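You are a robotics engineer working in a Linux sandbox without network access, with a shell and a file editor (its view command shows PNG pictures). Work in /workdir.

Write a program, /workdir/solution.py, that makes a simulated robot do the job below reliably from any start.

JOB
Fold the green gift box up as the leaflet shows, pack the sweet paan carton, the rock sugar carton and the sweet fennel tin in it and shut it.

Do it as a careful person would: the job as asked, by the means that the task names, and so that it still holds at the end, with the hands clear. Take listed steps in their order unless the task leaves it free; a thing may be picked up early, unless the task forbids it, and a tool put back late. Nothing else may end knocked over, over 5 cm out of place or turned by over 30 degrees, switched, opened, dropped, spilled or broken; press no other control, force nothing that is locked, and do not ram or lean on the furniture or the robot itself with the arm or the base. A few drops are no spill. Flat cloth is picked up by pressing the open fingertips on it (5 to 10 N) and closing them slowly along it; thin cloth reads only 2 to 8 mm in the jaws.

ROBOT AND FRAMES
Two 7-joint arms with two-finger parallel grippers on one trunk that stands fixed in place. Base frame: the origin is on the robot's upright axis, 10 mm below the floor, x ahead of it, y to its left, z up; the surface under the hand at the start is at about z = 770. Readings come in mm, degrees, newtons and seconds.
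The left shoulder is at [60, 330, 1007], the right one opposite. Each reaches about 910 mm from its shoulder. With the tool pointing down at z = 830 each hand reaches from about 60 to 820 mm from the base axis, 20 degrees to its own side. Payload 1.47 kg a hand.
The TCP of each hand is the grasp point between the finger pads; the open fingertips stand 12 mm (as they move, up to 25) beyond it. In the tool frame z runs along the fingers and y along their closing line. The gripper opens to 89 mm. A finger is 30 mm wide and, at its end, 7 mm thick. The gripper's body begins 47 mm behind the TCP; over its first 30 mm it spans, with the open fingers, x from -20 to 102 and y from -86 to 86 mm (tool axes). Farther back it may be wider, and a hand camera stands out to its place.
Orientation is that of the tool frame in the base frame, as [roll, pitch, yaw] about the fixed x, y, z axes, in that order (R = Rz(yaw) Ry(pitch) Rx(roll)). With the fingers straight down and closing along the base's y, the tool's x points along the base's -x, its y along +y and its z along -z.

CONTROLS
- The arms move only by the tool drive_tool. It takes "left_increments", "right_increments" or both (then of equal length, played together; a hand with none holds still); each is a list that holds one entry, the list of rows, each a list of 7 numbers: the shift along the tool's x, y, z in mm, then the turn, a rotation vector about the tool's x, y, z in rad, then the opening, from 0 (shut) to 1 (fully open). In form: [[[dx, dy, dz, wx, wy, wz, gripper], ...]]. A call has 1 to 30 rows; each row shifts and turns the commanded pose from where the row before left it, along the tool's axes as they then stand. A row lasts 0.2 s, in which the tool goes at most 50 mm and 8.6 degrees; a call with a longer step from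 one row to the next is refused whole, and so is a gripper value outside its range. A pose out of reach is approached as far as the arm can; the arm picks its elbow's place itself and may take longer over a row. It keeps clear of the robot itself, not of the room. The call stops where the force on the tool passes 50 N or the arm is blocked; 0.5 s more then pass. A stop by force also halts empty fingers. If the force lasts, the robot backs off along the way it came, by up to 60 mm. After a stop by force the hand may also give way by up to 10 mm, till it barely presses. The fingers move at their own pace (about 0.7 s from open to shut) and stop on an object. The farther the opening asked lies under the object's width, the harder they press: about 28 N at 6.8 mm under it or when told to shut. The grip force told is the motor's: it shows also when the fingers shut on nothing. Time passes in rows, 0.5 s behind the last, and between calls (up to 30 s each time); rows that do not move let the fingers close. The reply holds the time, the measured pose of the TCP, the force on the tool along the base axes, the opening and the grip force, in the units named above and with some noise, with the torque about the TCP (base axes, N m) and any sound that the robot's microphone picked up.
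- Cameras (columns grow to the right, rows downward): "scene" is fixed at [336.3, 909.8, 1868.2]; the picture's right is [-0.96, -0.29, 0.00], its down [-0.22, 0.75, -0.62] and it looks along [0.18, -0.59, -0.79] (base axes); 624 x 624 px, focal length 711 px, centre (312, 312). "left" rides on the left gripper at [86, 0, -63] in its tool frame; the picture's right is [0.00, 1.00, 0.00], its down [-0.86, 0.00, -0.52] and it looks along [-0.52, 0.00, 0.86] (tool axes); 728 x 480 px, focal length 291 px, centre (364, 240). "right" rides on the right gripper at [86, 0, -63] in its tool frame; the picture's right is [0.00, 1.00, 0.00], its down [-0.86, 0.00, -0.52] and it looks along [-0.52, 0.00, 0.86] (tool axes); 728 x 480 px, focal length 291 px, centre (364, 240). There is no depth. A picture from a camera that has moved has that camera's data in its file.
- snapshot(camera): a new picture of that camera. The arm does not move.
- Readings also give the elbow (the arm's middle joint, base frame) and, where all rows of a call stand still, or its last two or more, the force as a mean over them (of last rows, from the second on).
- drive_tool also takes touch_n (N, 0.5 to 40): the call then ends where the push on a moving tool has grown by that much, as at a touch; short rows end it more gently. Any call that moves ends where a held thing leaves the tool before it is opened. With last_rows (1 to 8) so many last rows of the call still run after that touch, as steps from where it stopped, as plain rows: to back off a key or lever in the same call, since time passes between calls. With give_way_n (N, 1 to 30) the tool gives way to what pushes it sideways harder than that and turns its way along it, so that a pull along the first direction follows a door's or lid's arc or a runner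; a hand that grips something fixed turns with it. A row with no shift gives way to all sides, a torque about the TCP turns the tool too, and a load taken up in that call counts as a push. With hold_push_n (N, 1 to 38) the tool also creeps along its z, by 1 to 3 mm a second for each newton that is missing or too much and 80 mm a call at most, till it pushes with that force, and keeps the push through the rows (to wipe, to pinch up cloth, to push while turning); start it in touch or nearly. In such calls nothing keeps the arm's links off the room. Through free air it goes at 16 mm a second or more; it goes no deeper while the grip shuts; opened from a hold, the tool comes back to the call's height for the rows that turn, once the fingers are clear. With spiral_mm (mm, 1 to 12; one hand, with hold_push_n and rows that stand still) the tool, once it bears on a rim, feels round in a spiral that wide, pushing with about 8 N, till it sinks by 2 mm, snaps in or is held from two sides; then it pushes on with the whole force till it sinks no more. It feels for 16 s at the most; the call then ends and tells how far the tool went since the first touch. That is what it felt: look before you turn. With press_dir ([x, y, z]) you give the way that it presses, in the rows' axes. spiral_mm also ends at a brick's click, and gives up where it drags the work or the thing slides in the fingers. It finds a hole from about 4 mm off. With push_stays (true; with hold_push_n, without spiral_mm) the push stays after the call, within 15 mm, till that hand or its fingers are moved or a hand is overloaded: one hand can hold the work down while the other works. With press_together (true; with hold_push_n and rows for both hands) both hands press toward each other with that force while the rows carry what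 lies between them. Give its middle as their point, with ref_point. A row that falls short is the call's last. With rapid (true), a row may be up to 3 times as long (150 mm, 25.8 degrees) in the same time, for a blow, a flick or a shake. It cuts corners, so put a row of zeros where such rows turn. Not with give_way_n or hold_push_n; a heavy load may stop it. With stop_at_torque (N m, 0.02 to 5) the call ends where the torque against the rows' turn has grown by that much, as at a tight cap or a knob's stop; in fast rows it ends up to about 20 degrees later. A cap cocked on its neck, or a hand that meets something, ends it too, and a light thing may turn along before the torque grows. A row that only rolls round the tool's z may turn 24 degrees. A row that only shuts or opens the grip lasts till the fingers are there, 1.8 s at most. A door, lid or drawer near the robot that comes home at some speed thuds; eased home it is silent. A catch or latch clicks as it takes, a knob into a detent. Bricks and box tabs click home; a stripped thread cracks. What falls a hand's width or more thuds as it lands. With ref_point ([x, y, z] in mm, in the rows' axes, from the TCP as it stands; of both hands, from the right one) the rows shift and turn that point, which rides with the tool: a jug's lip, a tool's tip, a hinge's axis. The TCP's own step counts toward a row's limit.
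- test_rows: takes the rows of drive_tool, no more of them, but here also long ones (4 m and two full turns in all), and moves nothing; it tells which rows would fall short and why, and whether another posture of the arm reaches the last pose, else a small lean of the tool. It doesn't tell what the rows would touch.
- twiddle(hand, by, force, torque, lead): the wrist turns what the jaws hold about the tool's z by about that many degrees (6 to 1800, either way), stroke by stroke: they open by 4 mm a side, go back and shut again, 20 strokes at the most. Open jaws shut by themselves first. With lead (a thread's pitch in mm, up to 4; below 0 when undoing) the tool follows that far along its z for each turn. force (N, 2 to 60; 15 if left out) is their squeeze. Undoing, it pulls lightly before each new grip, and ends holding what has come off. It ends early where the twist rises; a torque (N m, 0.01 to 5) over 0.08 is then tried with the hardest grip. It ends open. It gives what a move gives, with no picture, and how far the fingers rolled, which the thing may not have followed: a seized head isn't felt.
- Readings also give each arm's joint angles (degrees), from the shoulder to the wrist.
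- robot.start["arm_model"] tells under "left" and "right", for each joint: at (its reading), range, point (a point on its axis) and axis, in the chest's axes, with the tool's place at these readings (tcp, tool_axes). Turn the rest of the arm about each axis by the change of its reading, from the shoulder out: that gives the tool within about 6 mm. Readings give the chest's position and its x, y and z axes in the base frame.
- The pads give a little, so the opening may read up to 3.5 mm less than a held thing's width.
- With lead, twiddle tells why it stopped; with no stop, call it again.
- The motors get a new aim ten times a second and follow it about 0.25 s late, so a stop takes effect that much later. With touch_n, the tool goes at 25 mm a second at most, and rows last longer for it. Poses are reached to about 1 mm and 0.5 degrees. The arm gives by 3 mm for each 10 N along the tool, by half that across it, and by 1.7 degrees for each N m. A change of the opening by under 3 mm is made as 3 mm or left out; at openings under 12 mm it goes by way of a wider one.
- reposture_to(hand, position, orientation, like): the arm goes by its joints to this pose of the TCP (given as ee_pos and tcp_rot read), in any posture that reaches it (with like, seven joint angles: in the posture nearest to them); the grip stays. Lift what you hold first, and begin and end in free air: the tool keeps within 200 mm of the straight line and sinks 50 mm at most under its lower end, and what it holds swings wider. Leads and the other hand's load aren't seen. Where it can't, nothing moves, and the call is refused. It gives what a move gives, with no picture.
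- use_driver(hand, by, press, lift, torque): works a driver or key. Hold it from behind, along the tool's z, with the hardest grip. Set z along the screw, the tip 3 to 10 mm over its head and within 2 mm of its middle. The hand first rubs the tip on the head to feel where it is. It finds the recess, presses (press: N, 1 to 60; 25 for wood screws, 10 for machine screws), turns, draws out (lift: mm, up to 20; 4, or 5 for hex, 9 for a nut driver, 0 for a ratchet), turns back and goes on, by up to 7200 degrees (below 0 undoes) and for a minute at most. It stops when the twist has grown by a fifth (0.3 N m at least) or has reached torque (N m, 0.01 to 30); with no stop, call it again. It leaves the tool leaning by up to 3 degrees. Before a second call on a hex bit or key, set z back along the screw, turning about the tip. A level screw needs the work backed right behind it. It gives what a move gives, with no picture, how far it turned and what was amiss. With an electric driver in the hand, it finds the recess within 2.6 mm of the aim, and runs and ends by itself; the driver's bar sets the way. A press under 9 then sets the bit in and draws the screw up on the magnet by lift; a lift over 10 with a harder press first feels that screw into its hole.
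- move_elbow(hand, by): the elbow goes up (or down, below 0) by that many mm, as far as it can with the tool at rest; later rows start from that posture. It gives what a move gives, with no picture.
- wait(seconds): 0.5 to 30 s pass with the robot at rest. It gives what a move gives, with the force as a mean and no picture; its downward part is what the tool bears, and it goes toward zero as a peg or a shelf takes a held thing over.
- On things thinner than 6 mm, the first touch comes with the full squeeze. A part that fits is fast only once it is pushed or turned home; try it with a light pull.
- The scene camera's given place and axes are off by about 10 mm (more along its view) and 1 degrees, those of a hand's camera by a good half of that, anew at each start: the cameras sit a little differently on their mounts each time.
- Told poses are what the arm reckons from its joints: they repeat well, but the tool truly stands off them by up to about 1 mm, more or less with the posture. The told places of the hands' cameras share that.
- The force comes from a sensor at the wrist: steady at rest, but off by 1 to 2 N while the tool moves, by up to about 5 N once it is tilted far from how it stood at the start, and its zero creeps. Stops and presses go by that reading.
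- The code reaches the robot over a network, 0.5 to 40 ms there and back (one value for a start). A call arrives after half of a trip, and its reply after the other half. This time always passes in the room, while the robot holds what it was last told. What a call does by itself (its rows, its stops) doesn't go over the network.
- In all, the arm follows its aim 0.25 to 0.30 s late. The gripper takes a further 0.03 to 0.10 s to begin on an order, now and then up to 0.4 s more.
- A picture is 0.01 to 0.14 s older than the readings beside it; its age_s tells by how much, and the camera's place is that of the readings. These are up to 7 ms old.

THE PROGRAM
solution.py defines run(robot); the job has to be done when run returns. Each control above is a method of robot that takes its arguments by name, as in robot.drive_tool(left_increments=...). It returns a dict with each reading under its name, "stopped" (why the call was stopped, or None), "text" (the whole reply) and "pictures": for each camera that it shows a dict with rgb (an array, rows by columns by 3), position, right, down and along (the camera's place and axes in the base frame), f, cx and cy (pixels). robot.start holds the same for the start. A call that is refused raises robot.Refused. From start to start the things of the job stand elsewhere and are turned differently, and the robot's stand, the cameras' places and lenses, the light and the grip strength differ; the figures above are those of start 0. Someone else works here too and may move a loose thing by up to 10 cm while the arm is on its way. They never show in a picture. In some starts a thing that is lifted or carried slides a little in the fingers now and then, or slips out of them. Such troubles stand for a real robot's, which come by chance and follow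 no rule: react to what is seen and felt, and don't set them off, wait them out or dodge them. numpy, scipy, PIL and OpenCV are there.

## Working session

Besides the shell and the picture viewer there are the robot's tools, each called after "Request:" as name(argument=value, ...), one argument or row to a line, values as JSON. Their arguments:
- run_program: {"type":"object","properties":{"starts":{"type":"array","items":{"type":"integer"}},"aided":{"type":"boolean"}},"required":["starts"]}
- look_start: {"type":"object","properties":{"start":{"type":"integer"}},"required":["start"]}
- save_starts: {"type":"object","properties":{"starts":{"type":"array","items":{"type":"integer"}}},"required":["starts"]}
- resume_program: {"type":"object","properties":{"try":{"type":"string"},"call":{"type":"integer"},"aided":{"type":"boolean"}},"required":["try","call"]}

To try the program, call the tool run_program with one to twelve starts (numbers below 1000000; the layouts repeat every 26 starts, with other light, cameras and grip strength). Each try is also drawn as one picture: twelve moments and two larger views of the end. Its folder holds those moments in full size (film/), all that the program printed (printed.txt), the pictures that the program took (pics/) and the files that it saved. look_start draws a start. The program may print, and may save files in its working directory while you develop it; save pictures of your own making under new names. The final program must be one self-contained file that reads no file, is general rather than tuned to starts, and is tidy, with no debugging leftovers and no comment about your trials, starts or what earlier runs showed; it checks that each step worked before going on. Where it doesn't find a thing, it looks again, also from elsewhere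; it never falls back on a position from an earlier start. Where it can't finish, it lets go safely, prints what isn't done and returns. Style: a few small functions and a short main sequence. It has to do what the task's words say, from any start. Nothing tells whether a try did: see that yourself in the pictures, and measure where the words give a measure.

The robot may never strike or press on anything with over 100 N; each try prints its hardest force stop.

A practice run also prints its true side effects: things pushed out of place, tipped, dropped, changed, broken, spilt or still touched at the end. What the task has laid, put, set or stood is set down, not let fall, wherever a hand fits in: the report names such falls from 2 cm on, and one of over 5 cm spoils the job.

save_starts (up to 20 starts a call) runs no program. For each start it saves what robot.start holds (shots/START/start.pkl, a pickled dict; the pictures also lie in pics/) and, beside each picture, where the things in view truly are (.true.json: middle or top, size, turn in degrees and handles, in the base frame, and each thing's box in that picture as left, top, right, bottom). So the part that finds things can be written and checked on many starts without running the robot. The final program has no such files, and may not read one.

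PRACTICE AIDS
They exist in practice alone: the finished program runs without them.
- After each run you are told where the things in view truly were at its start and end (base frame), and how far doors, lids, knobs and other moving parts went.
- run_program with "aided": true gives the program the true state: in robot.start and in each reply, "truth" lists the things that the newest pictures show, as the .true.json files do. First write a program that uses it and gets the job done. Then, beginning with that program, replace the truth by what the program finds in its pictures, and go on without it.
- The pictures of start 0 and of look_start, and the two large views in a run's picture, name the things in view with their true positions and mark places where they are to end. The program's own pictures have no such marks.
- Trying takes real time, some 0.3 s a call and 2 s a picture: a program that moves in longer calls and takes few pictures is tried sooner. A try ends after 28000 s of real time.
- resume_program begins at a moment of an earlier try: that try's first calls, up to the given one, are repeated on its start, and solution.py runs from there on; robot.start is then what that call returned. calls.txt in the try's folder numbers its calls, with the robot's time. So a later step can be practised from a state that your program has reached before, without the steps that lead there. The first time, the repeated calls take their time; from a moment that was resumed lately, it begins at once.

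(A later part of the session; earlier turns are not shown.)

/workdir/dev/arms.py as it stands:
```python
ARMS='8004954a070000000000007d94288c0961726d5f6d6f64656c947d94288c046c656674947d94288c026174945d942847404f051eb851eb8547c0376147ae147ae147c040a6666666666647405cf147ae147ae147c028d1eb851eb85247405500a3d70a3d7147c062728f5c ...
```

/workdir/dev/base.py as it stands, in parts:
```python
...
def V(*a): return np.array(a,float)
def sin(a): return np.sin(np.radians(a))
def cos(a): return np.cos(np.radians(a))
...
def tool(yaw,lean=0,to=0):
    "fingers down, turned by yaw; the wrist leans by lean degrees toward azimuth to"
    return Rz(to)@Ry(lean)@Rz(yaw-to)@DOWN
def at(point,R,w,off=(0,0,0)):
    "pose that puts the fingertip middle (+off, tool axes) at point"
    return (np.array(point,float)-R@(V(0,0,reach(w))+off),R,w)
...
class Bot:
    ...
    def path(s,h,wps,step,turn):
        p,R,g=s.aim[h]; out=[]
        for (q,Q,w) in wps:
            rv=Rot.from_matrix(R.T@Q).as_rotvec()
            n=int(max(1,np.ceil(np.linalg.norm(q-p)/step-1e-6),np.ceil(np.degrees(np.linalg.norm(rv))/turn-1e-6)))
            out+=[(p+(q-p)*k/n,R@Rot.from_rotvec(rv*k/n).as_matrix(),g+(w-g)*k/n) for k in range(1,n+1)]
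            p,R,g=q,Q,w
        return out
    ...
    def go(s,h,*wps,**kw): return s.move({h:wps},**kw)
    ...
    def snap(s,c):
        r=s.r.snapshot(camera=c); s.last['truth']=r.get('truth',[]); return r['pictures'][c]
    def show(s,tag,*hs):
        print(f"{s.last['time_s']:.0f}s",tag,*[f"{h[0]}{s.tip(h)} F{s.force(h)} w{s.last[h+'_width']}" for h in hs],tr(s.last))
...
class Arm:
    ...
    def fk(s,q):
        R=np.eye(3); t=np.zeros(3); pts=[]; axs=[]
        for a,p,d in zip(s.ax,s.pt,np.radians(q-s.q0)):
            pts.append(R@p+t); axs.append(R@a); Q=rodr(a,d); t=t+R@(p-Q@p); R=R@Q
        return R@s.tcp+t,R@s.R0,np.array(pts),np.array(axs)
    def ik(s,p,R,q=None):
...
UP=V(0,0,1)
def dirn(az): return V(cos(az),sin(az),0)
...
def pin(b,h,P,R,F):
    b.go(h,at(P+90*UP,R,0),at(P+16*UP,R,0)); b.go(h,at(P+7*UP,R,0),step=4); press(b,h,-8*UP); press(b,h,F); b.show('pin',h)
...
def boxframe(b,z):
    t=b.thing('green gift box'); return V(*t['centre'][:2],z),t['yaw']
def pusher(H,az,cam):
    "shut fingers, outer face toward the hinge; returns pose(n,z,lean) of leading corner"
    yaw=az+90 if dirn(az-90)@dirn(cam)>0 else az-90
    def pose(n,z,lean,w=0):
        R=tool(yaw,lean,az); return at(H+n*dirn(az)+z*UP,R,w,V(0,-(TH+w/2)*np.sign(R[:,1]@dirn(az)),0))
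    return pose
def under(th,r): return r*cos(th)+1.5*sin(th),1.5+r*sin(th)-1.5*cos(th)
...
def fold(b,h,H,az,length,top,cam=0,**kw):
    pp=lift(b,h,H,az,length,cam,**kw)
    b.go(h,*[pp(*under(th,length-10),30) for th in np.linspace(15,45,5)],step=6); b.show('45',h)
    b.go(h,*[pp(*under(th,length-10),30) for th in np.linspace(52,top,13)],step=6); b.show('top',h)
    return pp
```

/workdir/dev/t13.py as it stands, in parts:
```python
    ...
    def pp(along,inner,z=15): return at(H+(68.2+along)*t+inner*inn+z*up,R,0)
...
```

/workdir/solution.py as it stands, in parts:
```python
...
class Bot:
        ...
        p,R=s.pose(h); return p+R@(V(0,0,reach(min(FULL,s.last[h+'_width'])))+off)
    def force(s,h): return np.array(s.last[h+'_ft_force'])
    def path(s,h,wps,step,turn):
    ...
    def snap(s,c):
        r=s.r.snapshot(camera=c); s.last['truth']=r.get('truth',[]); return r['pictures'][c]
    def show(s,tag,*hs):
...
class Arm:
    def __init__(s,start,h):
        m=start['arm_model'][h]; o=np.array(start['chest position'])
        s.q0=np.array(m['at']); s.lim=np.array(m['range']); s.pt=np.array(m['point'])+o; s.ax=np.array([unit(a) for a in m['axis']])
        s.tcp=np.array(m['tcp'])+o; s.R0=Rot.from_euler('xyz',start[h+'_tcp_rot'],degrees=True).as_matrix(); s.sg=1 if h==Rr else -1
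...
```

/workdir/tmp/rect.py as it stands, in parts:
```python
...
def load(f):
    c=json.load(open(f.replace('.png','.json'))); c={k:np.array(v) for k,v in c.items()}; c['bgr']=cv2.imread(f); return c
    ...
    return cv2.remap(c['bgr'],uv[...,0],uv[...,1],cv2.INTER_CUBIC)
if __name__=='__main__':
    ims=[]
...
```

View /workdir/runs/019_start22/film.png

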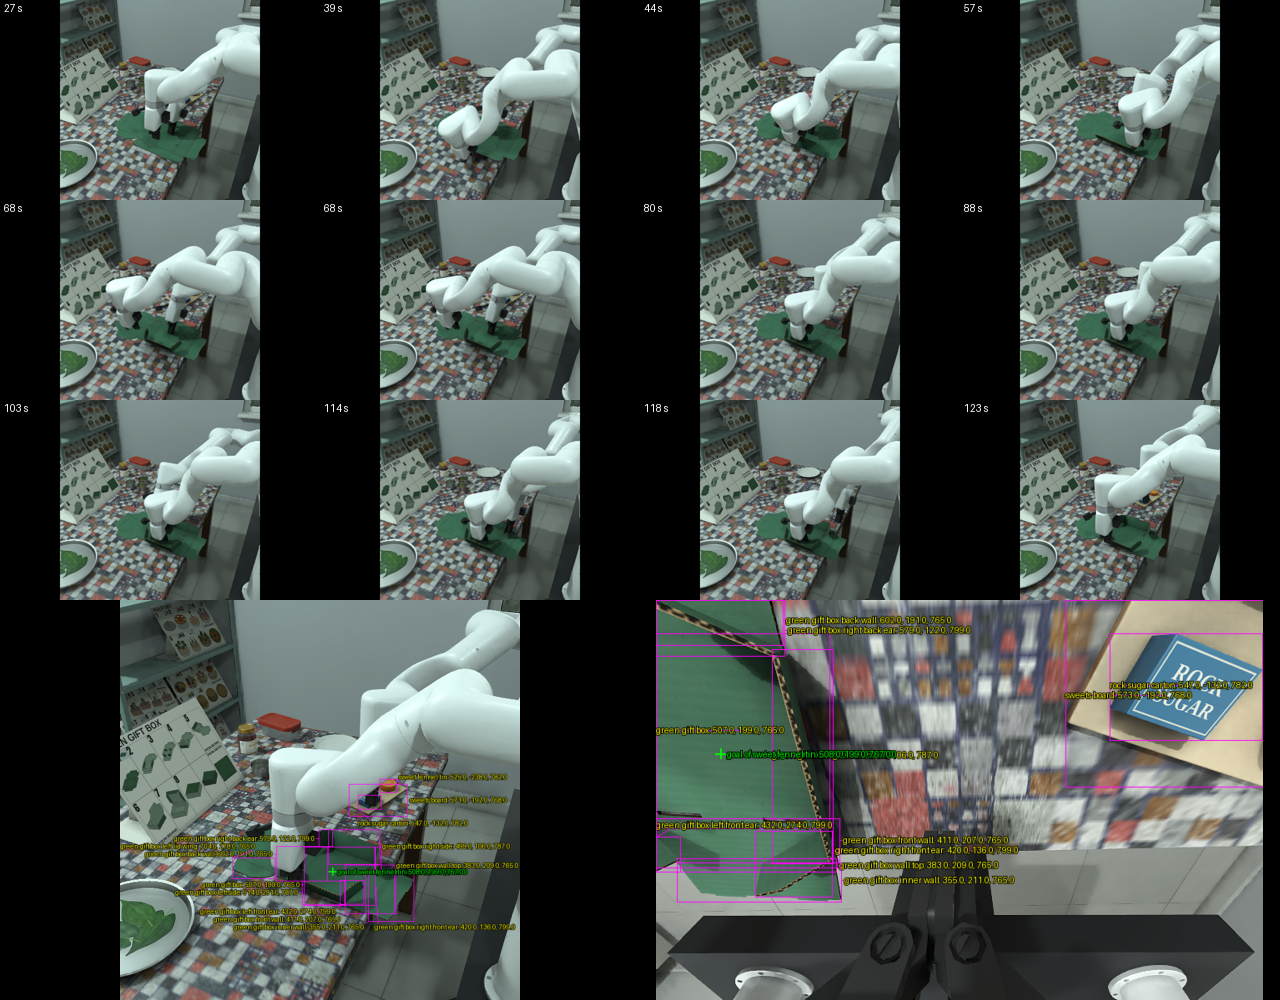

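```bash
cd /workdir; tail -3 runs/019_start22/calls.txt; head -8 runs/019_start22/printed.txt | cut -c1-100
```

```text
72 121.2 s drive_tool
73 123.3 s drive_tool
74 123.4 s snapshot
33s down l[518.2 334.9 764.7] F[-0.4  6.9  5.5] w0.0 [506, 200, 765] y-95 t0
34s edge l[518.2 334.  764.7] F[ 0.6 12.9  3.2] w0.0 [506, 200, 765] y-95 t0
   edge off [ 0.2 -0.9  0.8]
37s lift l[517.1 322.7 794.3] F[ 0.9 11.2  4.4] w0.0 [506, 199, 765] y-95 t0 Lside:38
39s rest l[518.1 336.  769.5] F[-0.3  0.4  0.3] w0.0 [506, 199, 765] y-95 t0 Lside:14
41s 45 l[516.9 318.5 791. ] F[-1.8  8.   2.6] w0.0 [506, 199, 765] y-95 t0 Lside:44
44s top l[513.1 259.6 794.3] F[0.5 1.9 3.3] w0.0 [506, 199, 765] y-95 t0 Lside:131
47s free l[518.1 334.  833.5] F[ 0.  -0.1  0.6] w0.0 r[502.6 173.8 766.6] F[ 1.4 -6.  23.9] w0.0 [50
```

```bash
cd /workdir
sed -i 's/    b.go(h,\*\[pp(\*under(th,length-10),30) for th in np.linspace(15,45,5)\],step=6)/    b.go(h,pp(length-6,6.5,30),*[pp(*under(th,length-10),30) for th in np.linspace(15,45,5)],step=6)/' dev/base.py
cat > dev/t14.py <<'E'
def inner(phi,rho):
    a=min(90,phi/2)
    return -6.7*sin(a)-rho*sin(phi)+1.5*cos(phi), 50.6+6.7*cos(a)+rho*cos(phi)+1.5*sin(phi)
def run(robot):
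    b=Bot(robot); Z=763.7
    C,yaw=boxframe(b,Z); az=yaw-90; h=Rr
    pin(b,L,C-15*dirn(az),tool(180+30,25,45),-24*UP)
    C,yaw=boxframe(b,Z); H=C+71.5*dirn(az); pp=pusher(H,az,90)
    b.go(h,pp(112,90,35),pp(112,-8,35)); b.show('down',h); print(b.last['right_joint angles'])
    b.go(h,pp(96,-8,35),*[pp(*under(th,90),30) for th in np.linspace(5,30,4)],step=6); b.show('30',h)
    for A in (50,70,90):
        b.go(h,*[pp(*under(th,90),30) for th in np.linspace(A-15,A,4)],step=8); b.show(A,h)
    b.snap(h)
    for A in (20,40,60,80,90):
        b.go(h,*[pp(*inner(th,36),30-th/5) for th in np.linspace(A-10,A,3)],step=6); b.show(f'i{A}',h)
    b.snap(h); b.snap(L)
E
./mk t14
```

```text
(no output)
```

Request:
resume_program(
  try="019_start22",
  call=73,
  aided=true,
)

```text
start 22: the program ran to its end; ended at 145 s after 17 calls; force stops 0; side effects: giftbox is still touched; picture: runs/020_start22/film.png
truly, at the start (base frame, mm): green gift box middle [582.0, 174.0, 765.0], turned -94.0 degrees; sweet paan carton middle [621.0, -170.0, 782.0], turned -107.0 degrees; green gift box inside top [584.0, 173.0, 767.0], turned -94.0 degrees; rock sugar carton middle [547.0, -132.0, 782.0], turned -107.0 degrees; sweet fennel tin middle [525.0, -238.0, 782.0], turned -107.0 degrees; green gift box inner wall middle [431.0, 184.0, 765.0], turned to 0.0 degrees (shut 90.0, open 0.0); green gift box wall top middle [458.0, 182.0, 765.0], turned to -0.0 degrees (shut 90.0, open 0.0); green gift box front wall middle [486.0, 180.0, 765.0], turned to -0.0 degrees (shut 90.0, open 0.0); sweets board middle [573.0, -192.0, 768.0], turned -107.0 degrees; green gift box left front ear middle [492.0, 286.0, 765.0], turned to -0.0 degrees (shut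 90.0, open 0.0); green gift box right front ear middle [478.0, 74.0, 765.0], turned to -0.0 degrees (shut 90.0, open 0.0); green gift box left side middle [589.0, 279.0, 765.0], turned to -0.0 degrees (shut 90.0, open 0.0); green gift box right side middle [575.0, 68.0, 765.0], turned to -0.0 degrees (shut 90.0, open 0.0); green gift box back wall middle [678.0, 167.0, 765.0], turned to -0.0 degrees (shut 90.0, open 0.0); green gift box left back ear middle [685.0, 273.0, 765.0], turned to 0.0 degrees (shut 90.0, open 0.0); green gift box right back ear middle [670.0, 61.0, 765.0], turned to 0.0 degrees (shut 90.0, open 0.0)
truly, at the end (base frame, mm): green gift box middle [507.0, 199.0, 765.0], turned -95.0 degrees; sweet paan carton middle [621.0, -170.0, 782.0], turned -107.0 degrees; green gift box inside top [509.0, 198.0, 767.0], turned -95.0 degrees; rock sugar carton middle [547.0, -132.0, 782.0], turned -107.0 degrees; green gift box back wall middle [603.0, 191.0, 765.0], turned to 0.0 degrees (shut 90.0, open 0.0); green gift box left back ear middle [591.0, 261.0, 799.0], turned to 68.5 degrees (shut 90.0, open 0.0); green gift box left side middle [515.0, 291.0, 787.0], turned to 63.4 degrees (shut 90.0, open 0.0); green gift box right front ear middle [421.0, 136.0, 799.0], turned to 64.9 degrees (shut 90.0, open 0.0); green gift box left front ear middle [433.0, 274.0, 799.0], turned to 65.2 degrees (shut 90.0, open 0.0); green gift box front wall middle [411.0, 207.0, 765.0], turned to 0.0 degrees (shut 90.0, open 0.0); green gift box right back ear middle [580.0, 122.0, 799.0], turned to 67.1 degrees (shut 90.0, open 0.0); green gift box right side middle [500.0, 106.0, 787.0], turned to 62.7 degrees (shut 90.0, open 0.0); green gift box wall top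 middle [384.0, 209.0, 765.0], turned to -0.0 degrees (shut 90.0, open 0.0); green gift box inner wall middle [356.0, 211.0, 765.0], turned to -0.0 degrees (shut 90.0, open 0.0); green gift box lid middle [694.0, 183.0, 765.0], turned to -0.0 degrees (shut 90.0, open 0.0); green gift box left lid wing middle [705.0, 278.0, 765.0], turned to 0.0 degrees (shut 90.0, open 0.0)
truly, parts that move: green gift box inner wall turns from 90 (shut) to 0 (open) degrees: 0 at the start, 0 to 0 on the way, -0 at the end; green gift box wall top turns from 90 (shut) to 0 (open) degrees: -0 at the start, -0 to -0 on the way, -0 at the end; green gift box front wall turns from 90 (shut) to 0 (open) degrees: -0 at the start, -0 to -0 on the way, 0 at the end; green gift box left front ear turns from 90 (shut) to 0 (open) degrees: -0 at the start, -0 to 130.3 on the way, 65.2 at the end; green gift box right front ear turns from 90 (shut) to 0 (open) degrees: -0 at the start, -0 to 128.3 on the way, 64.9 at the end; green gift box left side turns from 90 (shut) to 0 (open) degrees: -0 at the start, -0 to 130.7 on the way, 63.4 at the end; green gift box right side turns from 90 (shut) to 0 (open) degrees: -0 at the start, -0 to 130.8 on the way, 62.7 at the end; green gift box back wall turns from 90 (shut) to 0 (open) degrees: -0 at the start, -0 to -0 on the way, 0 at the end
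129s pin l[523.5 198.3 773. ] F[-4.3 -0.3 24.7] w0.0 [507, 199, 765] y-95 t0 LBear:68 Lside:63 RBear:67 Rside:63 LFear:65 RFear:65
   !! ['right hand out of reach, approached as far as the arm can: row 11 (row 11: the arm would meet the other arm; short by 16.0 mm and 5.0 degrees)']
132s down r[342.5 185.2 851.4] F[ 0.2  0.2 -0.4] w0.0 [507, 199, 765] y-95 t0 LBear:68 Lside:63 RBear:67 Rside:63 LFear:65 RFear:65
[60.2, 26.6, 14.0, 102.1, -45.2, 57.8, 26.9]
   !! ['right hand out of reach, approached as far as the arm can: row 2 (row 2: the arm would meet the other arm; short by 6.0 mm and 1.0 degrees)']
133s 30 r[342.9 185.4 848.2] F[ 0.2 -0.1 -0.5] w0.0 [507, 199, 765] y-95 t0 LBear:68 Lside:63 RBear:67 Rside:63 LFear:65 RFear:65
135s 50 r[371.2 209.1 830.9] F[ 0.6  0.  -0.2] w0.0 [507, 199, 765] y-95 t0 LBear:68 Lside:63 RBear:67 Rside:63 RFear:65 LFear:65
137s 70 r[398.3 206.9 846.7] F[ 0.   0.1 -0.3] w0.0 [507, 199, 765] y-95 t0 LBear:68 Lside:63 RBear:67 Rside:63 RFear:65 LFear:65
138s 90 r[428.6 204.3 852. ] F[ 0.2  0.2 -0.4] w0.0 [507, 199, 765] y-95 t0 LBear:68 Lside:63 RBear:67 RFear:65 LFear:65 Rside:63
140s i20 r[441.3 203.4 852.8] F[ 0.1  0.1 -0.3] w0.0 [507, 199, 765] y-95 t0 LBear:68 Lside:63 RBear:67 RFear:65 LFear:65 Rside:63
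141s i40 r[453.7 202.3 847.4] F[ 0.2  0.1 -0.1] w0.0 [507, 199, 765] y-95 t0 LBear:68 Lside:63 RBear:67 RFear:65 LFear:65 Rside:63
142s i60 r[463.1 201.8 838.2] F[ 0.   0.  -0.5] w0.0 [507, 199, 765] y-95 t0 LBear:68 Lside:63 RFear:65 LFear:65 RBear:67 Rside:63
144s i80 r[468.4 201.3 825.8] F[ 0.   0.2 -0.4] w0.0 [507, 199, 765] y-95 t0 LBear:68 Lside:63 RFear:65 LFear:65 RBear:67 Rside:63
145s i90 r[470.5 200.4 819.8] F[ 0.1 -0.3 -0.2] w0.0 [507, 199, 765] y-95 t0 LBear:68 Lside:63 RFear:65 LFear:65 RBear:67 Rside:63
```

```bash
cd /workdir; cat > tmp/kin.py <<'E'
import sys; sys.path.insert(0,'/workdir/dev')
from base import *; from arms import ARMS
ST=pickle.loads(bytes.fromhex(ARMS)); AR={h:Arm(ST,h) for h in (L,Rr)}
def skel(h,q):
    t,Q,p,a=AR[h].fk(q); fa=a[4]*np.sign(a[4]@(p[3]-p[4]))
    chain=[p[1],p[2],p[3],p[4]+260*fa,p[4],p[6]-70*Q[:,2],p[6],t-60*Q[:,2]]
    names=['up','up2','fore1','fore','wr','fl','gr']
    return np.vstack([np.linspace(u,v,12) for u,v in zip(chain,chain[1:])]),np.repeat(names,12)
def clear(pl,pr):
    ql,el=AR[L].ik(*pl[:2]); qr,er=AR[Rr].ik(*pr[:2]); return dist(ql,qr)+f" L{np.round(ql).astype(int)} {el:.0f} R{np.round(qr).astype(int)} {er:.0f}"
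def dist(ql,qr):
    A,n=skel(L,ql); B,m=skel(Rr,qr); D=np.linalg.norm(A[:,None]-B[None],axis=2); i,j=np.unravel_index(D.argmin(),D.shape)
    D2=D[:-12,:-12]; k,l=np.unravel_index(D2.argmin(),D2.shape)
    return f"{D.min():.0f}({n[i]},{m[j]}) arms {D2.min():.0f}({n[k]},{m[l]})"
if __name__=='__main__':
    ql,_=AR[L].ik(*at(V(523,198,773),tool(210,25,45),0)[:2]); print('event',dist(ql,V(60.2,26.6,14.0,102.1,-45.2,57.8,26.9)))
    for Cy in (170,280):
      C=V(510,Cy,764)
      for yaw,side in ((-90,0),(-90,25),(-70,0),(-70,15),(-55,0)):
        az=yaw-90; pl=at(C-15*dirn(az)+9*UP,tool(180,25,az-115),0)
        for n,z,lean in ((183,30,35),(120,85,30),(40,60,15),(60,25,0)):
            R=Rot.from_rotvec(-np.radians(side)*dirn(az)).as_matrix()@tool(az+90,lean,az)
            print(Cy,yaw,side,n,clear(pl,at(C+n*dirn(az)+z*UP,R,0)))
E
python3 tmp/kin.py
```

```text
event 163(up,wr) arms 163(up,wr)
170 -90 0 183 198(up,wr) arms 198(up,wr) L[  9  24   0 116  31  51 -13] 0 R[ 72  26   0 115 -55  42  25] 0
170 -90 0 120 198(fore,wr) arms 198(fore,wr) L[  9  24   0 116  31  51 -13] 0 R[ 65  23   0 109 -42  43   5] 0
170 -90 0 40 110(gr,gr) arms 114(fore,wr) L[  9  24   0 116  31  51 -13] 0 R[ 54  34   0  92 -17  46 -25] 0
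170 -90 0 60 99(gr,gr) arms 102(fore,wr) L[  9  24   0 116  31  51 -13] 0 R[ 52  41   0  84   0  55 -38] 0
170 -90 25 183 269(gr,gr) arms 275(up,wr) L[  9  24   0 116  31  51 -13] 0 R[ 65  20   0 126 -97  22  73] 0
170 -90 25 120 213(gr,gr) arms 247(fore,fl) L[  9  24   0 116  31  51 -13] 0 R[ 55  17   0 123 -74  12  42] 0
170 -90 25 40 123(gr,gr) arms 189(fore,fl) L[  9  24   0 116  31  51 -13] 0 R[ 51  26   0 115  17  10 -51] 0
170 -90 25 60 114(gr,gr) arms 177(fl,fl) L[  9  24   0 116  31  51 -13] 0 R[ 49  32   0 107  37  27 -72] 0
170 -70 0 183 264(gr,gr) arms 304(up,wr) L[  9  19   0 125  40  41 -22] 0 R[ 61  14   0 133 -78  23  23] 0
170 -70 0 120 207(gr,gr) arms 220(fore,fl) L[  9  19   0 125  40  41 -22] 0 R[ 57  13   0 125 -47  24 -13] 0
170 -70 0 40 110(gr,gr) arms 132(fore,fl) L[  9  19   0 125  40  41 -22] 0 R[ 52  30   0 100 -13  38 -49] 0
170 -70 0 60 99(gr,gr) arms 114(fore,wr) L[  9  19   0 125  40  41 -22] 0 R[ 51  39   0  88   0  53 -59] 0
170 -70 15 183 266(gr,gr) arms 322(fore,fl) L[  9  19   0 125  40  41 -22] 0 R[  54   14    0  133 -113    9   59] 0
170 -70 15 120 211(gr,gr) arms 244(fore,fl) L[  9  19   0 125  40  41 -22] 0 R[ 49  12   0 132 -47   4 -10] 0
170 -70 15 40 118(gr,gr) arms 171(fore,fl) L[  9  19   0 125  40  41 -22] 0 R[ 49  27   0 109  13  24 -70] 0
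170 -70 15 60 107(gr,gr) arms 156(fl,fl) L[  9  19   0 125  40  41 -22] 0 R[ 47  34   0  98  20  43 -78] 0
170 -55 0 183 264(gr,gr) arms 309(fore,fl) L[ 11  16   0 131  47  33 -29] 0 R[  49   11    0  137 -105    8   27] 0
170 -55 0 120 207(gr,gr) arms 228(fore,fl) L[ 11  16   0 131  47  33 -29] 0 R[ 49  10   0 133 -41  11 -37] 0
170 -55 0 40 110(gr,gr) arms 140(fore,fl) L[ 11  16   0 131  47  33 -29] 0 R[ 50  29   0 103  -7  34 -70] 0
170 -55 0 60 99(gr,gr) arms 124(fore,fl) L[ 11  16   0 131  47  33 -29] 0 R[ 49  37   0  90   0  52 -76] 0
280 -90 0 183 132(up,wr) arms 132(up,wr) L[ -4  24   0 116  27  56 -22] 0 R[ 77  43   0  86 -45  51  16] 0
280 -90 0 120 177(up,wr) arms 177(up,wr) L[ -4  24   0 116  27  56 -22] 0 R[ 70  42   0  79 -35  54   0] 0
280 -90 0 40 100(fore,wr) arms 100(fore,wr) L[ -4  24   0 116  27  56 -22] 0 R[ 60  57   0  53 -15  63 -24] 0
280 -90 0 60 94(fore,wr) arms 94(fore,wr) L[ -4  24   0 116  27  56 -22] 0 R[ 57  75   0  23   0  82 -33] 1
280 -90 25 183 187(up,wr) arms 187(up,wr) L[ -4  24   0 116  27  56 -22] 0 R[ 71  34   0 105 -78  26  57] 0
280 -90 25 120 213(gr,gr) arms 227(up,wr) L[ -4  24   0 116  27  56 -22] 0 R[ 63  31   0 103 -56  20  29] 0
280 -90 25 40 123(gr,gr) arms 183(fore,fl) L[ -4  24   0 116  27  56 -22] 0 R[ 56  41   0  91   2  19 -33] 0
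280 -90 25 60 114(gr,gr) arms 177(fl,fl) L[ -4  24   0 116  27  56 -22] 0 R[ 54  46   0  83  27  33 -56] 0
280 -70 0 183 215(up,wr) arms 215(up,wr) L[ -5  19   0 125  35  47 -31] 0 R[ 68  28   0 113 -62  29  12] 0
280 -70 0 120 207(gr,gr) arms 211(fore,fl) L[ -5  19   0 125  35  47 -31] 0 R[ 64  29   0 102 -39  33 -16] 0
280 -70 0 40 110(gr,gr) arms 121(fore,wr) L[ -5  19   0 125  35  47 -31] 0 R[ 58  49   0  68 -12  51 -46] 0
280 -70 0 60 99(gr,gr) arms 106(fore,wr) L[ -5  19   0 125  35  47 -31] 0 R[ 56  62   0  47   0  71 -54] 0
280 -70 15 183 265(up,wr) arms 265(up,wr) L[ -5  19   0 125  35  47 -31] 0 R[ 62  26   0 117 -85  13  37] 0
280 -70 15 120 211(gr,gr) arms 235(fore,fl) L[ -5  19   0 125  35  47 -31] 0 R[ 59  26   0 112 -38  13 -13] 0
280 -70 15 40 118(gr,gr) arms 164(fore,fl) L[ -5  19   0 125  35  47 -31] 0 R[ 55  42   0  84   6  33 -58] 0
280 -70 15 60 107(gr,gr) arms 156(fl,fl) L[ -5  19   0 125  35  47 -31] 0 R[ 53  51   0  70  16  52 -67] 0
280 -55 0 183 264(gr,gr) arms 298(up,wr) L[ -4  15   0 131  42  39 -38] 0 R[ 58  23   0 122 -79  13   8] 0
280 -55 0 120 207(gr,gr) arms 221(fore,fl) L[ -4  15   0 131  42  39 -38] 0 R[ 58  24   0 112 -36  20 -36] 0
280 -55 0 40 110(gr,gr) arms 131(fore,fl) L[ -4  15   0 131  42  39 -38] 0 R[ 56  46   0  75  -7  46 -64] 0
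280 -55 0 60 99(gr,gr) arms 113(fore,wr) L[ -4  15   0 131  42  39 -38] 0 R[ 55  59   0  52   0  69 -70] 0
```

```bash
cd /workdir
cat > dev/lib.py <<'E'
"""Folds the gift box, packs the three sweets in it and shuts it."""
from collections import namedtuple

import cv2
import numpy as np
from scipy.optimize import least_squares
from scipy.spatial.transform import Rotation

UP = np.array([0.0, 0.0, 1.0])
FULL = 88.9        # widest opening of the jaws
THICK = 5.7        # a finger's thickness at its end


class Trouble(Exception):
    """A step didn't work and can't be put right."""


# ---------------------------------------------------------------- geometry

def vec(*values):
    return np.array(values, float)


def unit(v):
    return np.asarray(v, float) / np.linalg.norm(v)


def sin(degrees):
    return np.sin(np.radians(degrees))


def cos(degrees):
    return np.cos(np.radians(degrees))


def wrap(degrees, period=360):
    return (degrees + period / 2) % period - period / 2


def toward(azimuth):
    return vec(cos(azimuth), sin(azimuth), 0)


def azimuth_of(v):
    return np.degrees(np.arctan2(v[1], v[0]))


def turn(axis, degrees):
    return Rotation.from_rotvec(np.radians(degrees) * np.asarray(axis, float)).as_matrix()


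def tool(camera, lean=0, to=0):
    """Fingers down, the camera at one azimuth, the wrist leaning to another."""
    return turn(toward(to + 90), lean) @ turn(UP, camera) @ np.diag([1.0, -1, -1])


def finger_length(opening):
    """How far the fingertips stand beyond the TCP."""
    return np.sqrt(55 ** 2 - (opening / 2 - 9) ** 2) - 29.9


class Pose(namedtuple("Pose", "place axes opening")):
    def moved(self, shift):
        return self._replace(place=self.place + shift)


def tips_at(point, axes, opening=0):
    """The pose that puts the middle between the fingertips at a point."""
    return Pose(point - axes[:, 2] * finger_length(opening), axes, opening)


def steps(a, b, stride, swing):
    """Poses from a to b, no more than stride (mm) and swing (degrees) apart."""
    spin = Rotation.from_matrix(a.axes.T @ b.axes).as_rotvec(degrees=True)
    count = max(1, int(np.ceil(max(np.linalg.norm(b.place - a.place) / stride, np.linalg.norm(spin) / swing))))
    return [Pose(a.place + (b.place - a.place) * t, a.axes @ turn(spin, t), a.opening + (b.opening - a.opening) * t)
            for t in np.arange(1, count + 1) / count]


def row(a, b):
    spin = Rotation.from_matrix(a.axes.T @ b.axes).as_rotvec()
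    return [float(v) for v in (*a.axes.T @ (b.place - a.place), *spin, np.clip(b.opening / FULL, 0, 1))]


# ---------------------------------------------------------------- the hands

class Hand:
    """One arm: keeps its commanded pose and moves it by position or by force."""

    def __init__(self, robot, name, readings):
        self.robot, self.name, self.readings = robot, name, readings
        self.side = 1 if name == "left" else -1
        self.model = {key: np.array(value, float) for key, value in readings["arm_model"][name].items()}
        self.chest = vec(*readings["chest position"])
        self.shoulder = self.chest + self.model["point"][0]
        self.aim = self.pose

    def read(self, what):
        return np.array(self.readings[f"{self.name}_{what}"], float)

    @property
    def pose(self):
        axes = Rotation.from_euler("xyz", self.read("tcp_rot"), degrees=True).as_matrix()
        return Pose(self.read("ee_pos"), axes, min(FULL, float(self.read("width"))))

    @property
    def tips(self):
        place, axes, opening = self.pose
        return place + axes[:, 2] * finger_length(opening)

    @property
    def force(self):
        return self.read("ft_force")

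    def kinematics(self, joints):
        """The TCP, the tool's axes and the Jacobian at these joint angles."""
        axes, shift, points, spins = np.eye(3), self.chest, [], []
        for axis, point, change in zip(self.model["axis"], self.model["point"], joints - self.model["at"]):
            points.append(axes @ point + shift)
            spins.append(axes @ axis)
            axes = axes @ turn(unit(axis), change)
            shift = points[-1] - axes @ point
        tcp = axes @ self.model["tcp"] + shift
        return tcp, axes @ self.model["tool_axes"].T, np.hstack([np.cross(spins, tcp - points), spins]).T

    def posture(self, pose):
        """Joint angles that reach a pose with the elbow up."""
        heading = azimuth_of(pose.place - 247 * pose.axes[:, 2] - self.shoulder)
        joints = vec(-self.side * heading, 20, 0, 100, 0, 50, self.side * wrap(azimuth_of(pose.axes[:, 0]) - heading))
        for _ in range(25):
            tcp, axes, jacobian = self.kinematics(joints)
            miss = np.r_[(pose.place - tcp) / 300, Rotation.from_matrix(pose.axes @ axes.T).as_rotvec()]
            jacobian[:3] /= 300
            jacobian[:, 2] = 0
            change = np.degrees(jacobian.T @ np.linalg.solve(jacobian @ jacobian.T + 1e-3 * np.eye(6), miss))
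            joints += change * 15 / max(15, abs(change).max())
        return joints

    def give(self, force):
        """How far the command has to lead the tool for it to push with this force."""
        levers = self.kinematics(self.read("joint angles"))[2][:3] / 1000
        return levers * vec(2.13, 1.13, 0, 0.76, 0, 2.1, 0) @ levers.T @ force + 0.24 * force

    def sync(self):
        self.aim = self.pose._replace(opening=self.aim.opening)

    def go(self, *poses, stride=35, swing=8, **options):
        """Passes through the poses; tells whether it got to the last."""
        path = [self.aim]
        for pose in poses:
            path += steps(path[-1], pose, stride, swing)
        for first in range(0, len(path) - 1, 30):
            part = path[first:first + 31]
            rows = [row(a, b) for a, b in zip(part, part[1:])]
            reply = self.robot.drive_tool(**{f"{self.name}_increments": [rows]}, **options)
            self.readings.update(reply)
            self.aim = part[-1]
            remarks(reply)  #D
            if reply["stopped"] or "out of reach" in reply["text"]:
                self.sync()
                return False
        return True

    def shift(self, by, **options):
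        return self.go(self.aim.moved(by), **options)

    def reposture(self, pose):
        self.readings.update(self.robot.reposture_to(
            hand=self.name, position=pose.place.tolist(), like=self.posture(pose).tolist(),
            orientation=Rotation.from_matrix(pose.axes).as_euler("xyz", degrees=True).tolist()))
        self.sync()

    def press(self, force, tries=6):
        """Advances till the tool pushes with about this force; tells whether it does."""
        for _ in range(tries):
            self.go(self.aim._replace(place=self.pose.place + self.give(force)), stride=4)
            if -self.force @ force > 0.72 * force @ force:
                return True
        return False

    def ease_off(self, height=80):
        """Takes the push away and rises."""
        slack = self.aim._replace(place=self.pose.place)
        self.go(slack, slack.moved(10 * UP), slack.moved(height * UP))

    def picture(self):
        return self.robot.snapshot(camera=self.name)["pictures"][self.name]

E
cat > dev/dbg.py <<'E'

np.set_printoptions(precision=1, suppress=True, linewidth=200)
import pickle
SEEN={}
def remarks(r):
    extra=[l for l in r['text'].split('\n') if l and not l.startswith(('time_s','left_','right_','chest','left joints','right joints')) and 'changed by as much' not in l]
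    if extra: print('   !!',extra)
def tr(r,full=False):
    out=[]
    for t in r.get('truth',[]):
        if 'gift box' in t['name'] and 'inside' not in t['name']:
            n=t['name'].replace('green gift box','').strip() or 'BOX'
            n=n.replace('left ','L').replace('right ','R').replace('front ','F').replace('back ','B').replace('lid w','w').replace('lid f','f').replace('inner wall','in').replace('wall top','top')
            v=f"{n}:{round(t['now'])}" if 'now' in t else f"{[int(x) for x in t['centre']]} y{t['yaw']:.0f} t{t.get('tilt')}"
            if full or SEEN.get(n,n+':0')!=v: out.append(v)
            SEEN[n]=v
    return ' '.join(sorted(out))
def log(tag,*hands,full=False):
    r=hands[0].readings
    print(f"{r['time_s']:.0f}s",tag,*[f"{h.name[0]}{h.tips} F{h.force}"+(f" w{h.pose.opening}" if h.pose.opening else '') for h in hands],tr(r,full))
def thing(r,n): return next((t for t in r.get('truth',[]) if t['name']==n),None)
def setup(robot):
    readings=dict(robot.start)
    for k,v in pickle.loads(bytes.fromhex(ARMS)).items(): readings.setdefault(k,v)
    hands=[Hand(robot,n,readings) for n in ('left','right')]
    for h in hands:
        if np.linalg.norm(h.force)>2: h.aim=h.aim.moved(-h.give(h.force))
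    tr(readings)
    return hands
E
cat > dev/eye_truth.py <<'E'

class Box:
    def __init__(self,hand,z):
        self.r=hand.readings; self.z=z; self.locate()
    def locate(self,*a):
        t=thing(self.r,'green gift box')
        if t: self.centre=vec(*t['centre'][:2],self.z); self.yaw=t['yaw']
    def point(self,x,y,z=0):
        return self.centre+turn(UP,self.yaw)@vec(x,y,z)
E
cat > dev/job.py <<'E'

# ---------------------------------------------------------------- folding

class Crease:
    """A level crease, the way its flap points, and poses of a hand that works across it."""

    def __init__(self, middle, azimuth, camera=15):
        self.middle, self.azimuth, self.out = middle, azimuth, toward(azimuth)
        self.camera = camera + wrap(azimuth + 90 - camera, 180)

    def jaws(self, out, up, lean, opening=0):
        return tips_at(self.middle + out * self.out + up * UP, tool(self.camera, lean, self.azimuth), opening)

    def pusher(self, out, up, lean):
        """Shut fingers with their leading edge at this place."""
        return self.jaws(out + THICK * cos(lean), up - THICK * sin(lean), lean)

    def under(self, angle, radius, lean):
        """The pusher on the outer face of the flap when that stands at this angle."""
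        return self.pusher(radius * cos(angle) + 1.5 * sin(angle), 1.5 + radius * sin(angle) - 1.5 * cos(angle), lean)

    def sweep(self, first, last, radius, lean):
        return [self.under(a, radius, lean) for a in np.linspace(first, last, int(abs(last - first) / 9) + 2)]


def stand_by(hand, spot):
    hand.go(tips_at(vec(470, spot[1] + 190 * hand.side, spot[2] + 170), tool(15)))


def pin(hand, point, axes, against=vec(0, 0, 0)):
    """Holds the card down on the table with shut fingers."""
    over = tips_at(point + (15 * abs(axes[2, 0]) + THICK * abs(axes[2, 1]) + 3) * UP, axes)
    hand.go(over.moved(90 * UP), over.moved(12 * UP), over.moved(6 * UP), over.moved(2 * UP))
    if not (hand.press(-8 * UP) and hand.press(-26 * UP + 6 * against)):
        raise Trouble("the card can't be held down")
    log('pin', hand)  #D


def pry_up(hand, crease, length):
    """Pushes on the cut edge of a flat flap and bends it up by friction, so that a finger fits under it."""
    hand.go(crease.pusher(length + 6, 80, 1), crease.pusher(length + 6, 7, 1))
    hand.sync()
    hand.go(crease.pusher(length + 6, 0.5, 1), stride=4)
    hand.press(-5 * UP)
    hand.shift(-10 * crease.out, stride=2.5)
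    if not hand.press(-3 * UP - 14 * crease.out, tries=2):
        return False
    crease.middle = crease.middle + hand.pose.place - crease.pusher(length, 0, 1).place
    log('edge', hand)  #D
    path = []
    for angle in np.linspace(3, 42, 12):
        along = crease.out * cos(angle) + UP * sin(angle)
        across = UP * cos(angle) - crease.out * sin(angle)
        lead = hand.give(-14 * along + 3.5 * min(1, angle / 12) * across)
        path.append(crease.under(angle, length, 1 + 0.3 * angle).moved(lead))
    hand.go(*path)
    log('pried', hand)  #D
    held = np.linalg.norm(hand.force) > 4
    hand.go(crease.under(38, length + 3, 15), crease.under(22, length + 5, 20), crease.pusher(length + 4, 6, 25), stride=8)
    return held


def fold_over(hand, crease, length, angle):
    """Folds a flat flap over to this angle and lets it spring back."""
    if not pry_up(hand, crease, length):
        raise Trouble("a flap doesn't come up")
    radius = length - 10
    hand.go(crease.pusher(length - 6, 6, 25), *crease.sweep(15, angle, radius, 28), stride=7)
    log('over', hand)  #D
    hand.go(*crease.sweep(angle, 50, radius, 28)[::2], crease.pusher(length + 5, 80, 20))


def fold_ear(hand, crease, end):
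    """Sweeps the ear at one end (+1 or -1) of a raised side round to the inside."""
    along = end * toward(crease.azimuth + 90)
    rising = crease.out * cos(67) + UP * sin(67)
    inward = UP * cos(67) - crease.out * sin(67)
    axes = tool(crease.camera, 23, crease.azimuth)

    def pose(beyond, inside, height=15):
        return tips_at(crease.middle + (68.2 + beyond) * along + inside * inward + height * rising, axes)

    arc = [pose(40 * cos(a) + 1.5 * sin(a) + 15, 40 * sin(a) - 1.5 * cos(a) - THICK) for a in range(0, 121, 12)]
    hand.go(pose(55, -25, 25).moved(65 * UP), pose(55, -25, 25), *arc)
    log('ear', hand)  #D
    hand.go(*arc[:2:-2], arc[3].moved(60 * rising))


def fold_side(box, worker, holder, azimuth):
    out = toward(azimuth)
    crease = Crease(box.centre + 81.5 * out, azimuth)
    pin(holder, box.centre - 25 * out, tool(crease.camera, 20, azimuth + 180), out)
    fold_over(worker, crease, 49, 134)
    fold_ear(worker, crease, 1)
    fold_ear(worker, crease, -1)
    stand_by(worker, box.centre)
    holder.ease_off()
    stand_by(holder, box.centre)


def on_inner_wall(angle, radius):
    """A point on the inner wall's face as that rolls over the upright front wall."""
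    half = angle / 2
    return (-6.7 * sin(half) - radius * sin(angle) + 1.5 * cos(angle),
            50.6 + 6.7 * cos(half) + radius * cos(angle) + 1.5 * sin(angle))

E
cat > dev/t15.py <<'E'
def run(robot):
    left,right=setup(robot); box=Box(left,thing(robot.start,'green gift box')['centre'][2]-1.3)
    for h in (left,right): h.reposture(tips_at(vec(470,box.centre[1]+190*h.side,box.z+200),tool(15)))
    pin(left,box.centre,tool(15)); left.press(-12*UP); left.shift((vec(490,190,box.z)-box.centre)*1.12,stride=6); left.ease_off(); stand_by(left,box.centre); box.locate()
    fold_side(box,left,right,box.yaw); box.locate()
    def grip(C,yaw,w,up=0):
        c=Crease(C+81.5*toward(yaw),yaw); return c.jaws((22+up)*cos(70),1.5+(22+up)*sin(70),20,w)
    left.go(grip(box.centre,box.yaw,40,70),grip(box.centre,box.yaw,40)); left.go(grip(box.centre,box.yaw,0),*[grip(box.centre,box.yaw,0)]*3); log('grip',left)
    T=vec(490,200,box.z)
    left.go(grip(T,105,0),swing=4); log('turned',left); left.go(*[grip(T,105,40)]*3); left.go(grip(T,105,40,70)); log('free',left); stand_by(left,T); box.locate()
    fold_side(box,right,left,box.yaw+180); box.locate()
    az=box.yaw-90; out=toward(az)
    pin(right,box.point(-10,15),tool(box.yaw-90,30,box.yaw+160),out); box.locate()
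    c=Crease(box.point(0,-121),az,90); print(pry_up(left,c,52.5)); log('rest',left)
    c.middle=c.middle-49.5*out
    left.go(c.pusher(95,6,25),*c.sweep(8,30,90,25),stride=7); log(30,left)
    for A in (50,70,90):
        left.go(*c.sweep(A-15,A,90,25),stride=8); log(A,left)
    left.picture()
    for A in (20,40,60,80,90):
        left.go(*[c.pusher(*on_inner_wall(a,36),25-a/5) for a in np.linspace(A-10,A,3)],stride=6); log(f'i{A}',left)
    left.picture(); right.picture(); print(c.middle,c.azimuth)
E
cat > mk <<'E'
#!/bin/sh
cd /workdir; cat dev/lib.py dev/arms.py dev/dbg.py dev/${2:-eye_truth}.py dev/job.py dev/$1.py > solution.py; python3 -c "import solution"
E
./mk t15; python3 - <<'E'
import pickle,json,numpy as np
import solution as S
st=pickle.load(open('shots/17/start.pkl','rb'))
class R: start=st
l,r=S.setup(R)
for h in (l,r):
    t,Q,J=h.kinematics(h.read('joint angles')); print(t-h.pose.place,abs(Q-h.pose.axes).max())
    p=S.tips_at(S.vec(470,170+190*h.side,960),S.tool(15)); q=h.posture(p); print(q,h.kinematics(q)[0]-p.place)
print(json.load(open('shots/17/pics/000_scene.true.json'))['things'][0])
E
```

```text
[0.1 0.4 0.3] 0.0007684623042225712
[ -4.1 -11.8   0.  126.6   0.   65.2  10.8] [ 0. -0. -0.]
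[0.  0.2 0.3] 0.0012423920244910443
[ 37.1   7.8   0.  104.6   0.   67.6  22.1] [-0. -0. -0.]
{'name': 'green gift box', 'centre': [563.0, 159.0, 754.0], 'size': [163.0, 143.0, 3.0], 'yaw': 75.0, 'tilt': 0, 'foot_top_z': [752.0, 755.0], 'box': [282, 345, 400, 440]}
```

Request:
run_program(
  starts=[17],
  aided=true,
)

```text
start 17: the program ran to its end; ended at 153 s after 81 calls; force stops 0; side effects: giftbox is still touched; giftbox inner is still touched; picture: runs/021_start17/film.png
truly, at the start (base frame, mm): green gift box middle [563.0, 159.0, 754.0], turned 75.0 degrees; sweet paan carton middle [587.0, -141.0, 771.0], turned -122.0 degrees; green gift box inside top [561.0, 159.0, 755.0], turned 75.0 degrees; rock sugar carton middle [525.0, -85.0, 770.0], turned -122.0 degrees; sweet fennel tin middle [476.0, -182.0, 770.0], turned -122.0 degrees; sweets board middle [534.0, -150.0, 756.0], turned -122.0 degrees; green gift box back wall middle [469.0, 183.0, 754.0], turned to -0.0 degrees (shut 90.0, open 0.0); green gift box lid middle [381.0, 206.0, 754.0], turned to -0.0 degrees (shut 90.0, open 0.0); green gift box left side middle [536.0, 56.0, 754.0], turned to -0.0 degrees (shut 90.0, open 0.0); green gift box left back ear middle [443.0, 80.0, 754.0], turned to 0.0 degrees (shut 90.0, open 0.0); green gift box left lid wing middle [354.0, 114.0, 754.0], turned to 0.0 degrees (shut 90.0, open 0.0); green gift box right lid wing middle [403.0, 299.0, 754.0], turned to 0.0 degrees (shut 90.0, open 0.0); green gift box right back ear middle [497.0, 285.0, 754.0], turned to 0.0 degrees (shut 90.0, open 0.0); green gift box lid flap middle [298.0, 228.0, 754.0], turned to -0.0 degrees (shut 90.0, open 0.0); green gift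 box left front ear middle [630.0, 31.0, 754.0], turned to -0.0 degrees (shut 90.0, open 0.0); green gift box right side middle [589.0, 261.0, 754.0], turned to -0.0 degrees (shut 90.0, open 0.0)
truly, at the end (base frame, mm): green gift box middle [487.0, 200.0, 754.0], turned 107.0 degrees; green gift box inner wall middle [519.0, 210.0, 816.0], turned to 24.5 degrees (shut 90.0, open 0.0); green gift box wall top middle [542.0, 217.0, 804.0], turned to 27.3 degrees (shut 90.0, open 0.0); green gift box front wall middle [550.0, 219.0, 778.0], turned to 103.6 degrees (shut 90.0, open 0.0); green gift box left side middle [513.0, 112.0, 776.0], turned to 63.3 degrees (shut 90.0, open 0.0); green gift box left back ear middle [432.0, 111.0, 787.0], turned to 68.3 degrees (shut 90.0, open 0.0); green gift box back wall middle [395.0, 173.0, 754.0], turned to 0.0 degrees (shut 90.0, open 0.0); green gift box right front ear middle [514.0, 284.0, 786.0], turned to 128.9 degrees (shut 90.0, open 0.0); green gift box right back ear middle [390.0, 245.0, 787.0], turned to 64.0 degrees (shut 90.0, open 0.0); green gift box right side middle [460.0, 289.0, 776.0], turned to 63.3 degrees (shut 90.0, open 0.0); green gift box lid middle [307.0, 147.0, 754.0], turned to -0.0 degrees (shut 90.0, open 0.0); green gift box left lid wing middle [332.0, 55.0, 754.0], turned to 0.0 degrees (shut 90.0, open 0.0); green gift box right lid wing middle [277.0, 238.0, 754.0], turned to 0.0 degrees (shut 90.0, open 0.0); green gift box lid flap middle [225.0, 123.0, 754.0], turned to -0.0 degrees (shut 90.0, open 0.0); sweets board middle [534.0, -150.0, 756.0], turned -122.0 degrees; fresh betel leaf middle [724.0, 563.0, 757.0], its own corners [[698.0, 507.0, 756.0], [756.0, 511.0, 757.0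], [729.0, 628.0, 756.0], [726.0, 627.0, 756.0]], 100% lying open
truly, parts that move: green gift box back wall turns from 90 (shut) to 0 (open) degrees: -0 at the start, -0.1 to -0 on the way, 0 at the end; green gift box lid turns from 90 (shut) to 0 (open) degrees: -0 at the start, -0 to -0 on the way, -0 at the end; green gift box left side turns from 90 (shut) to 0 (open) degrees: -0 at the start, -0 to 131.3 on the way, 63.3 at the end; green gift box left back ear turns from 90 (shut) to 0 (open) degrees: 0 at the start, 0 to 130.4 on the way, 68.3 at the end; green gift box left lid wing turns from 90 (shut) to 0 (open) degrees: 0 at the start, 0 to 0 on the way, 0 at the end; green gift box right lid wing turns from 90 (shut) to 0 (open) degrees: 0 at the start, 0 to 0 on the way, 0 at the end; green gift box right back ear turns from 90 (shut) to 0 (open) degrees: 0 at the start, 0 to 128 on the way, 64 at the end; green gift box lid flap turns from 90 (shut) to 0 (open) degrees: -0 at the start, -0 to -0 on the way, -0 at the end
14s pin l[560.3 159.6 754.3] F[ 1.3  1.3 23.7] [562, 159, 754] y75 t0
28s pin r[482.2 161.9 754.7] F[ 0.4 -4.7 24.6] [490, 187, 754] y76 t0
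34s edge l[522.  319.2 752.1] F[ 4.5 12.3  2.3] 
37s pried l[518.5 306.4 782.8] F[ 2.9 10.6  4.3] Rside:41
44s over l[504.1 245.8 781.3] F[2.  1.6 1.5] Rside:132
50s ear l[440.4 261.1 777.8] F[-0.7 -0.7  0.2] RBear:128 Rside:64
57s ear l[565.7 228.8 777.9] F[ 0.8 -0.3 -0.1] RBear:64 RFear:132 Rside:66
68s grip l[510.5 272.5 774.5] F[-0.1 -0.1 -0.5] w2.8 RFear:66 Rside:70 [489, 186, 754] y76 t0
70s turned l[466.5 286.1 774.6] F[ 0.  -0.3 -0.5] w2.8 [489, 200, 754] y105 t0
73s free l[459.8 309.2 840.4] F[-0.1 -0.1 -0.5] w40.0 Rside:66
80s pin l[481.7 224.1 755. ] F[-1.   5.9 24.2] [490, 200, 754] y105 t0
88s edge r[524.6  68.8 751.7] F[  2.7 -12.6   3.8] 
91s pried r[521.3  80.7 781.6] F[  2.8 -11.4   4.3] Lside:40
97s over r[506.5 141.9 781.9] F[ 0.6 -1.6  1.7] Lside:131
103s ear r[566.5 159.5 777.4] F[ 0.5  0.8 -0.5] LFear:132 Lside:66
110s ear r[442.6 126.1 776.2] F[-0.9  0.5 -0.5] LBear:130 LFear:66 Lside:64
124s pin r[477.9 184.8 757.7] F[-4.  -3.2 22.6] LBear:68 Lside:62 [490, 199, 754] y105 t0
133s edge l[662.9 247.1 752. ] F[12.2  2.3  3.1] [490, 200, 754] y105 t0
136s pried l[648.5 244.5 784.3] F[10.8  3.5  5.1] [488, 200, 754] y105 t0 in:25 top:18
True
139s rest l[665.2 248.4 755.9] F[-0.6  0.  -0.8] [489, 200, 754] y105 t0 in:7 top:3
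142s 30 l[640.5 241.4 796.8] F[4.3 0.  0.5] Fwall:13 [488, 200, 754] y105 t0 in:22 top:17
143s 50 l[620.5 236.4 819.8] F[2.4 1.  0.1] Fwall:34 in:21 top:16
145s 70 l[595.  229.1 836. ] F[2.  0.  0.2] Fwall:55 LFear:69 Lside:61 RFear:70 Rside:64 [489, 200, 754] y105 t0 in:18 top:14
146s 90 l[565.1 221.4 841.9] F[ 1.3  0.5 -0.4] Fwall:76 LFear:82 Lside:60 RFear:82 Rside:60 in:17 top:13
148s i20 l[557.5 219.9 844.9] F[10.2  1.2  0.5] Fwall:85 LFear:87 RFear:87 [488, 200, 754] y106 t0 in:11 top:8
149s i40 l[552.  219.7 844.9] F[17.5  5.2  6.3] Fwall:88 LFear:90 RFear:90 [487, 201, 754] y106 t0 in:10
150s i60 l[533.2 212.  829.8] F[1.7 0.3 2.5] Fwall:99 LFear:111 Lside:62 RFear:111 Rside:62 [487, 200, 754] y107 t0 in:18 top:14
152s i80 l[528.3 210.1 820.2] F[ 0.4 -0.2  7.1] Fwall:102 LFear:121 RFear:121 in:23 top:21
153s i90 l[527.1 209.7 815.1] F[-1.5  0.1 10.3] Fwall:104 LFear:129 Lside:63 RFear:129 Rside:63 in:24 top:27
[558.4 219.2 752.1] 15.0
```

```bash
cd /workdir; grep -E " 13[0-9]\.| 12[3-4]\." runs/021_start17/calls.txt; cat > dev/t16.py <<'E'
def chain(front,angle,radius):
    half=front+angle/2; a=front+angle
    return (49.1*cos(front)+6.7*cos(half)+radius*cos(a)+1.5*sin(a), 1.5+49.1*sin(front)+6.7*sin(half)+radius*sin(a)-1.5*cos(a))
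def run(robot):
    left,right=setup(robot)
    c=Crease(vec(558.4,219.2,752.1),15,90)
    left.go(c.pusher(95,6,25),*[c.pusher(*chain(0,a,35),25) for a in np.linspace(15,85,8)],stride=7); log('L',left)
    for A in (30,50,70,85):
        left.go(*[c.pusher(*chain(a,85,35),25-a/4) for a in np.linspace(A-15,A,3)],stride=8); log(A,left)
    left.picture()
    def straddle(front,angle,radius,lean=0,gap=0):
        n,z=chain(front,angle,radius); w=(1.5+gap+(z-1.5)/np.tan(np.radians(front))-n)/cos(lean)
        return c.jaws(n+w/2*cos(lean),z-w/2*sin(lean),lean,w)
    left.go(straddle(88,88,30,-3,8),stride=3); log('open',left)
    left.picture()
    for a in (100,110,120,135,150,165,175):
        left.go(straddle(90,a,30,0,np.interp(a,[100,135],[7,0])),stride=3); log(f'i{a}',left)
    left.picture(); right.picture()
E
./mk t16
```

```text
61 124.2 s drive_tool
64 130.2 s drive_tool
65 130.9 s drive_tool
66 132.5 s drive_tool
67 133.4 s drive_tool
68 136.4 s drive_tool
69 138.9 s drive_tool
```

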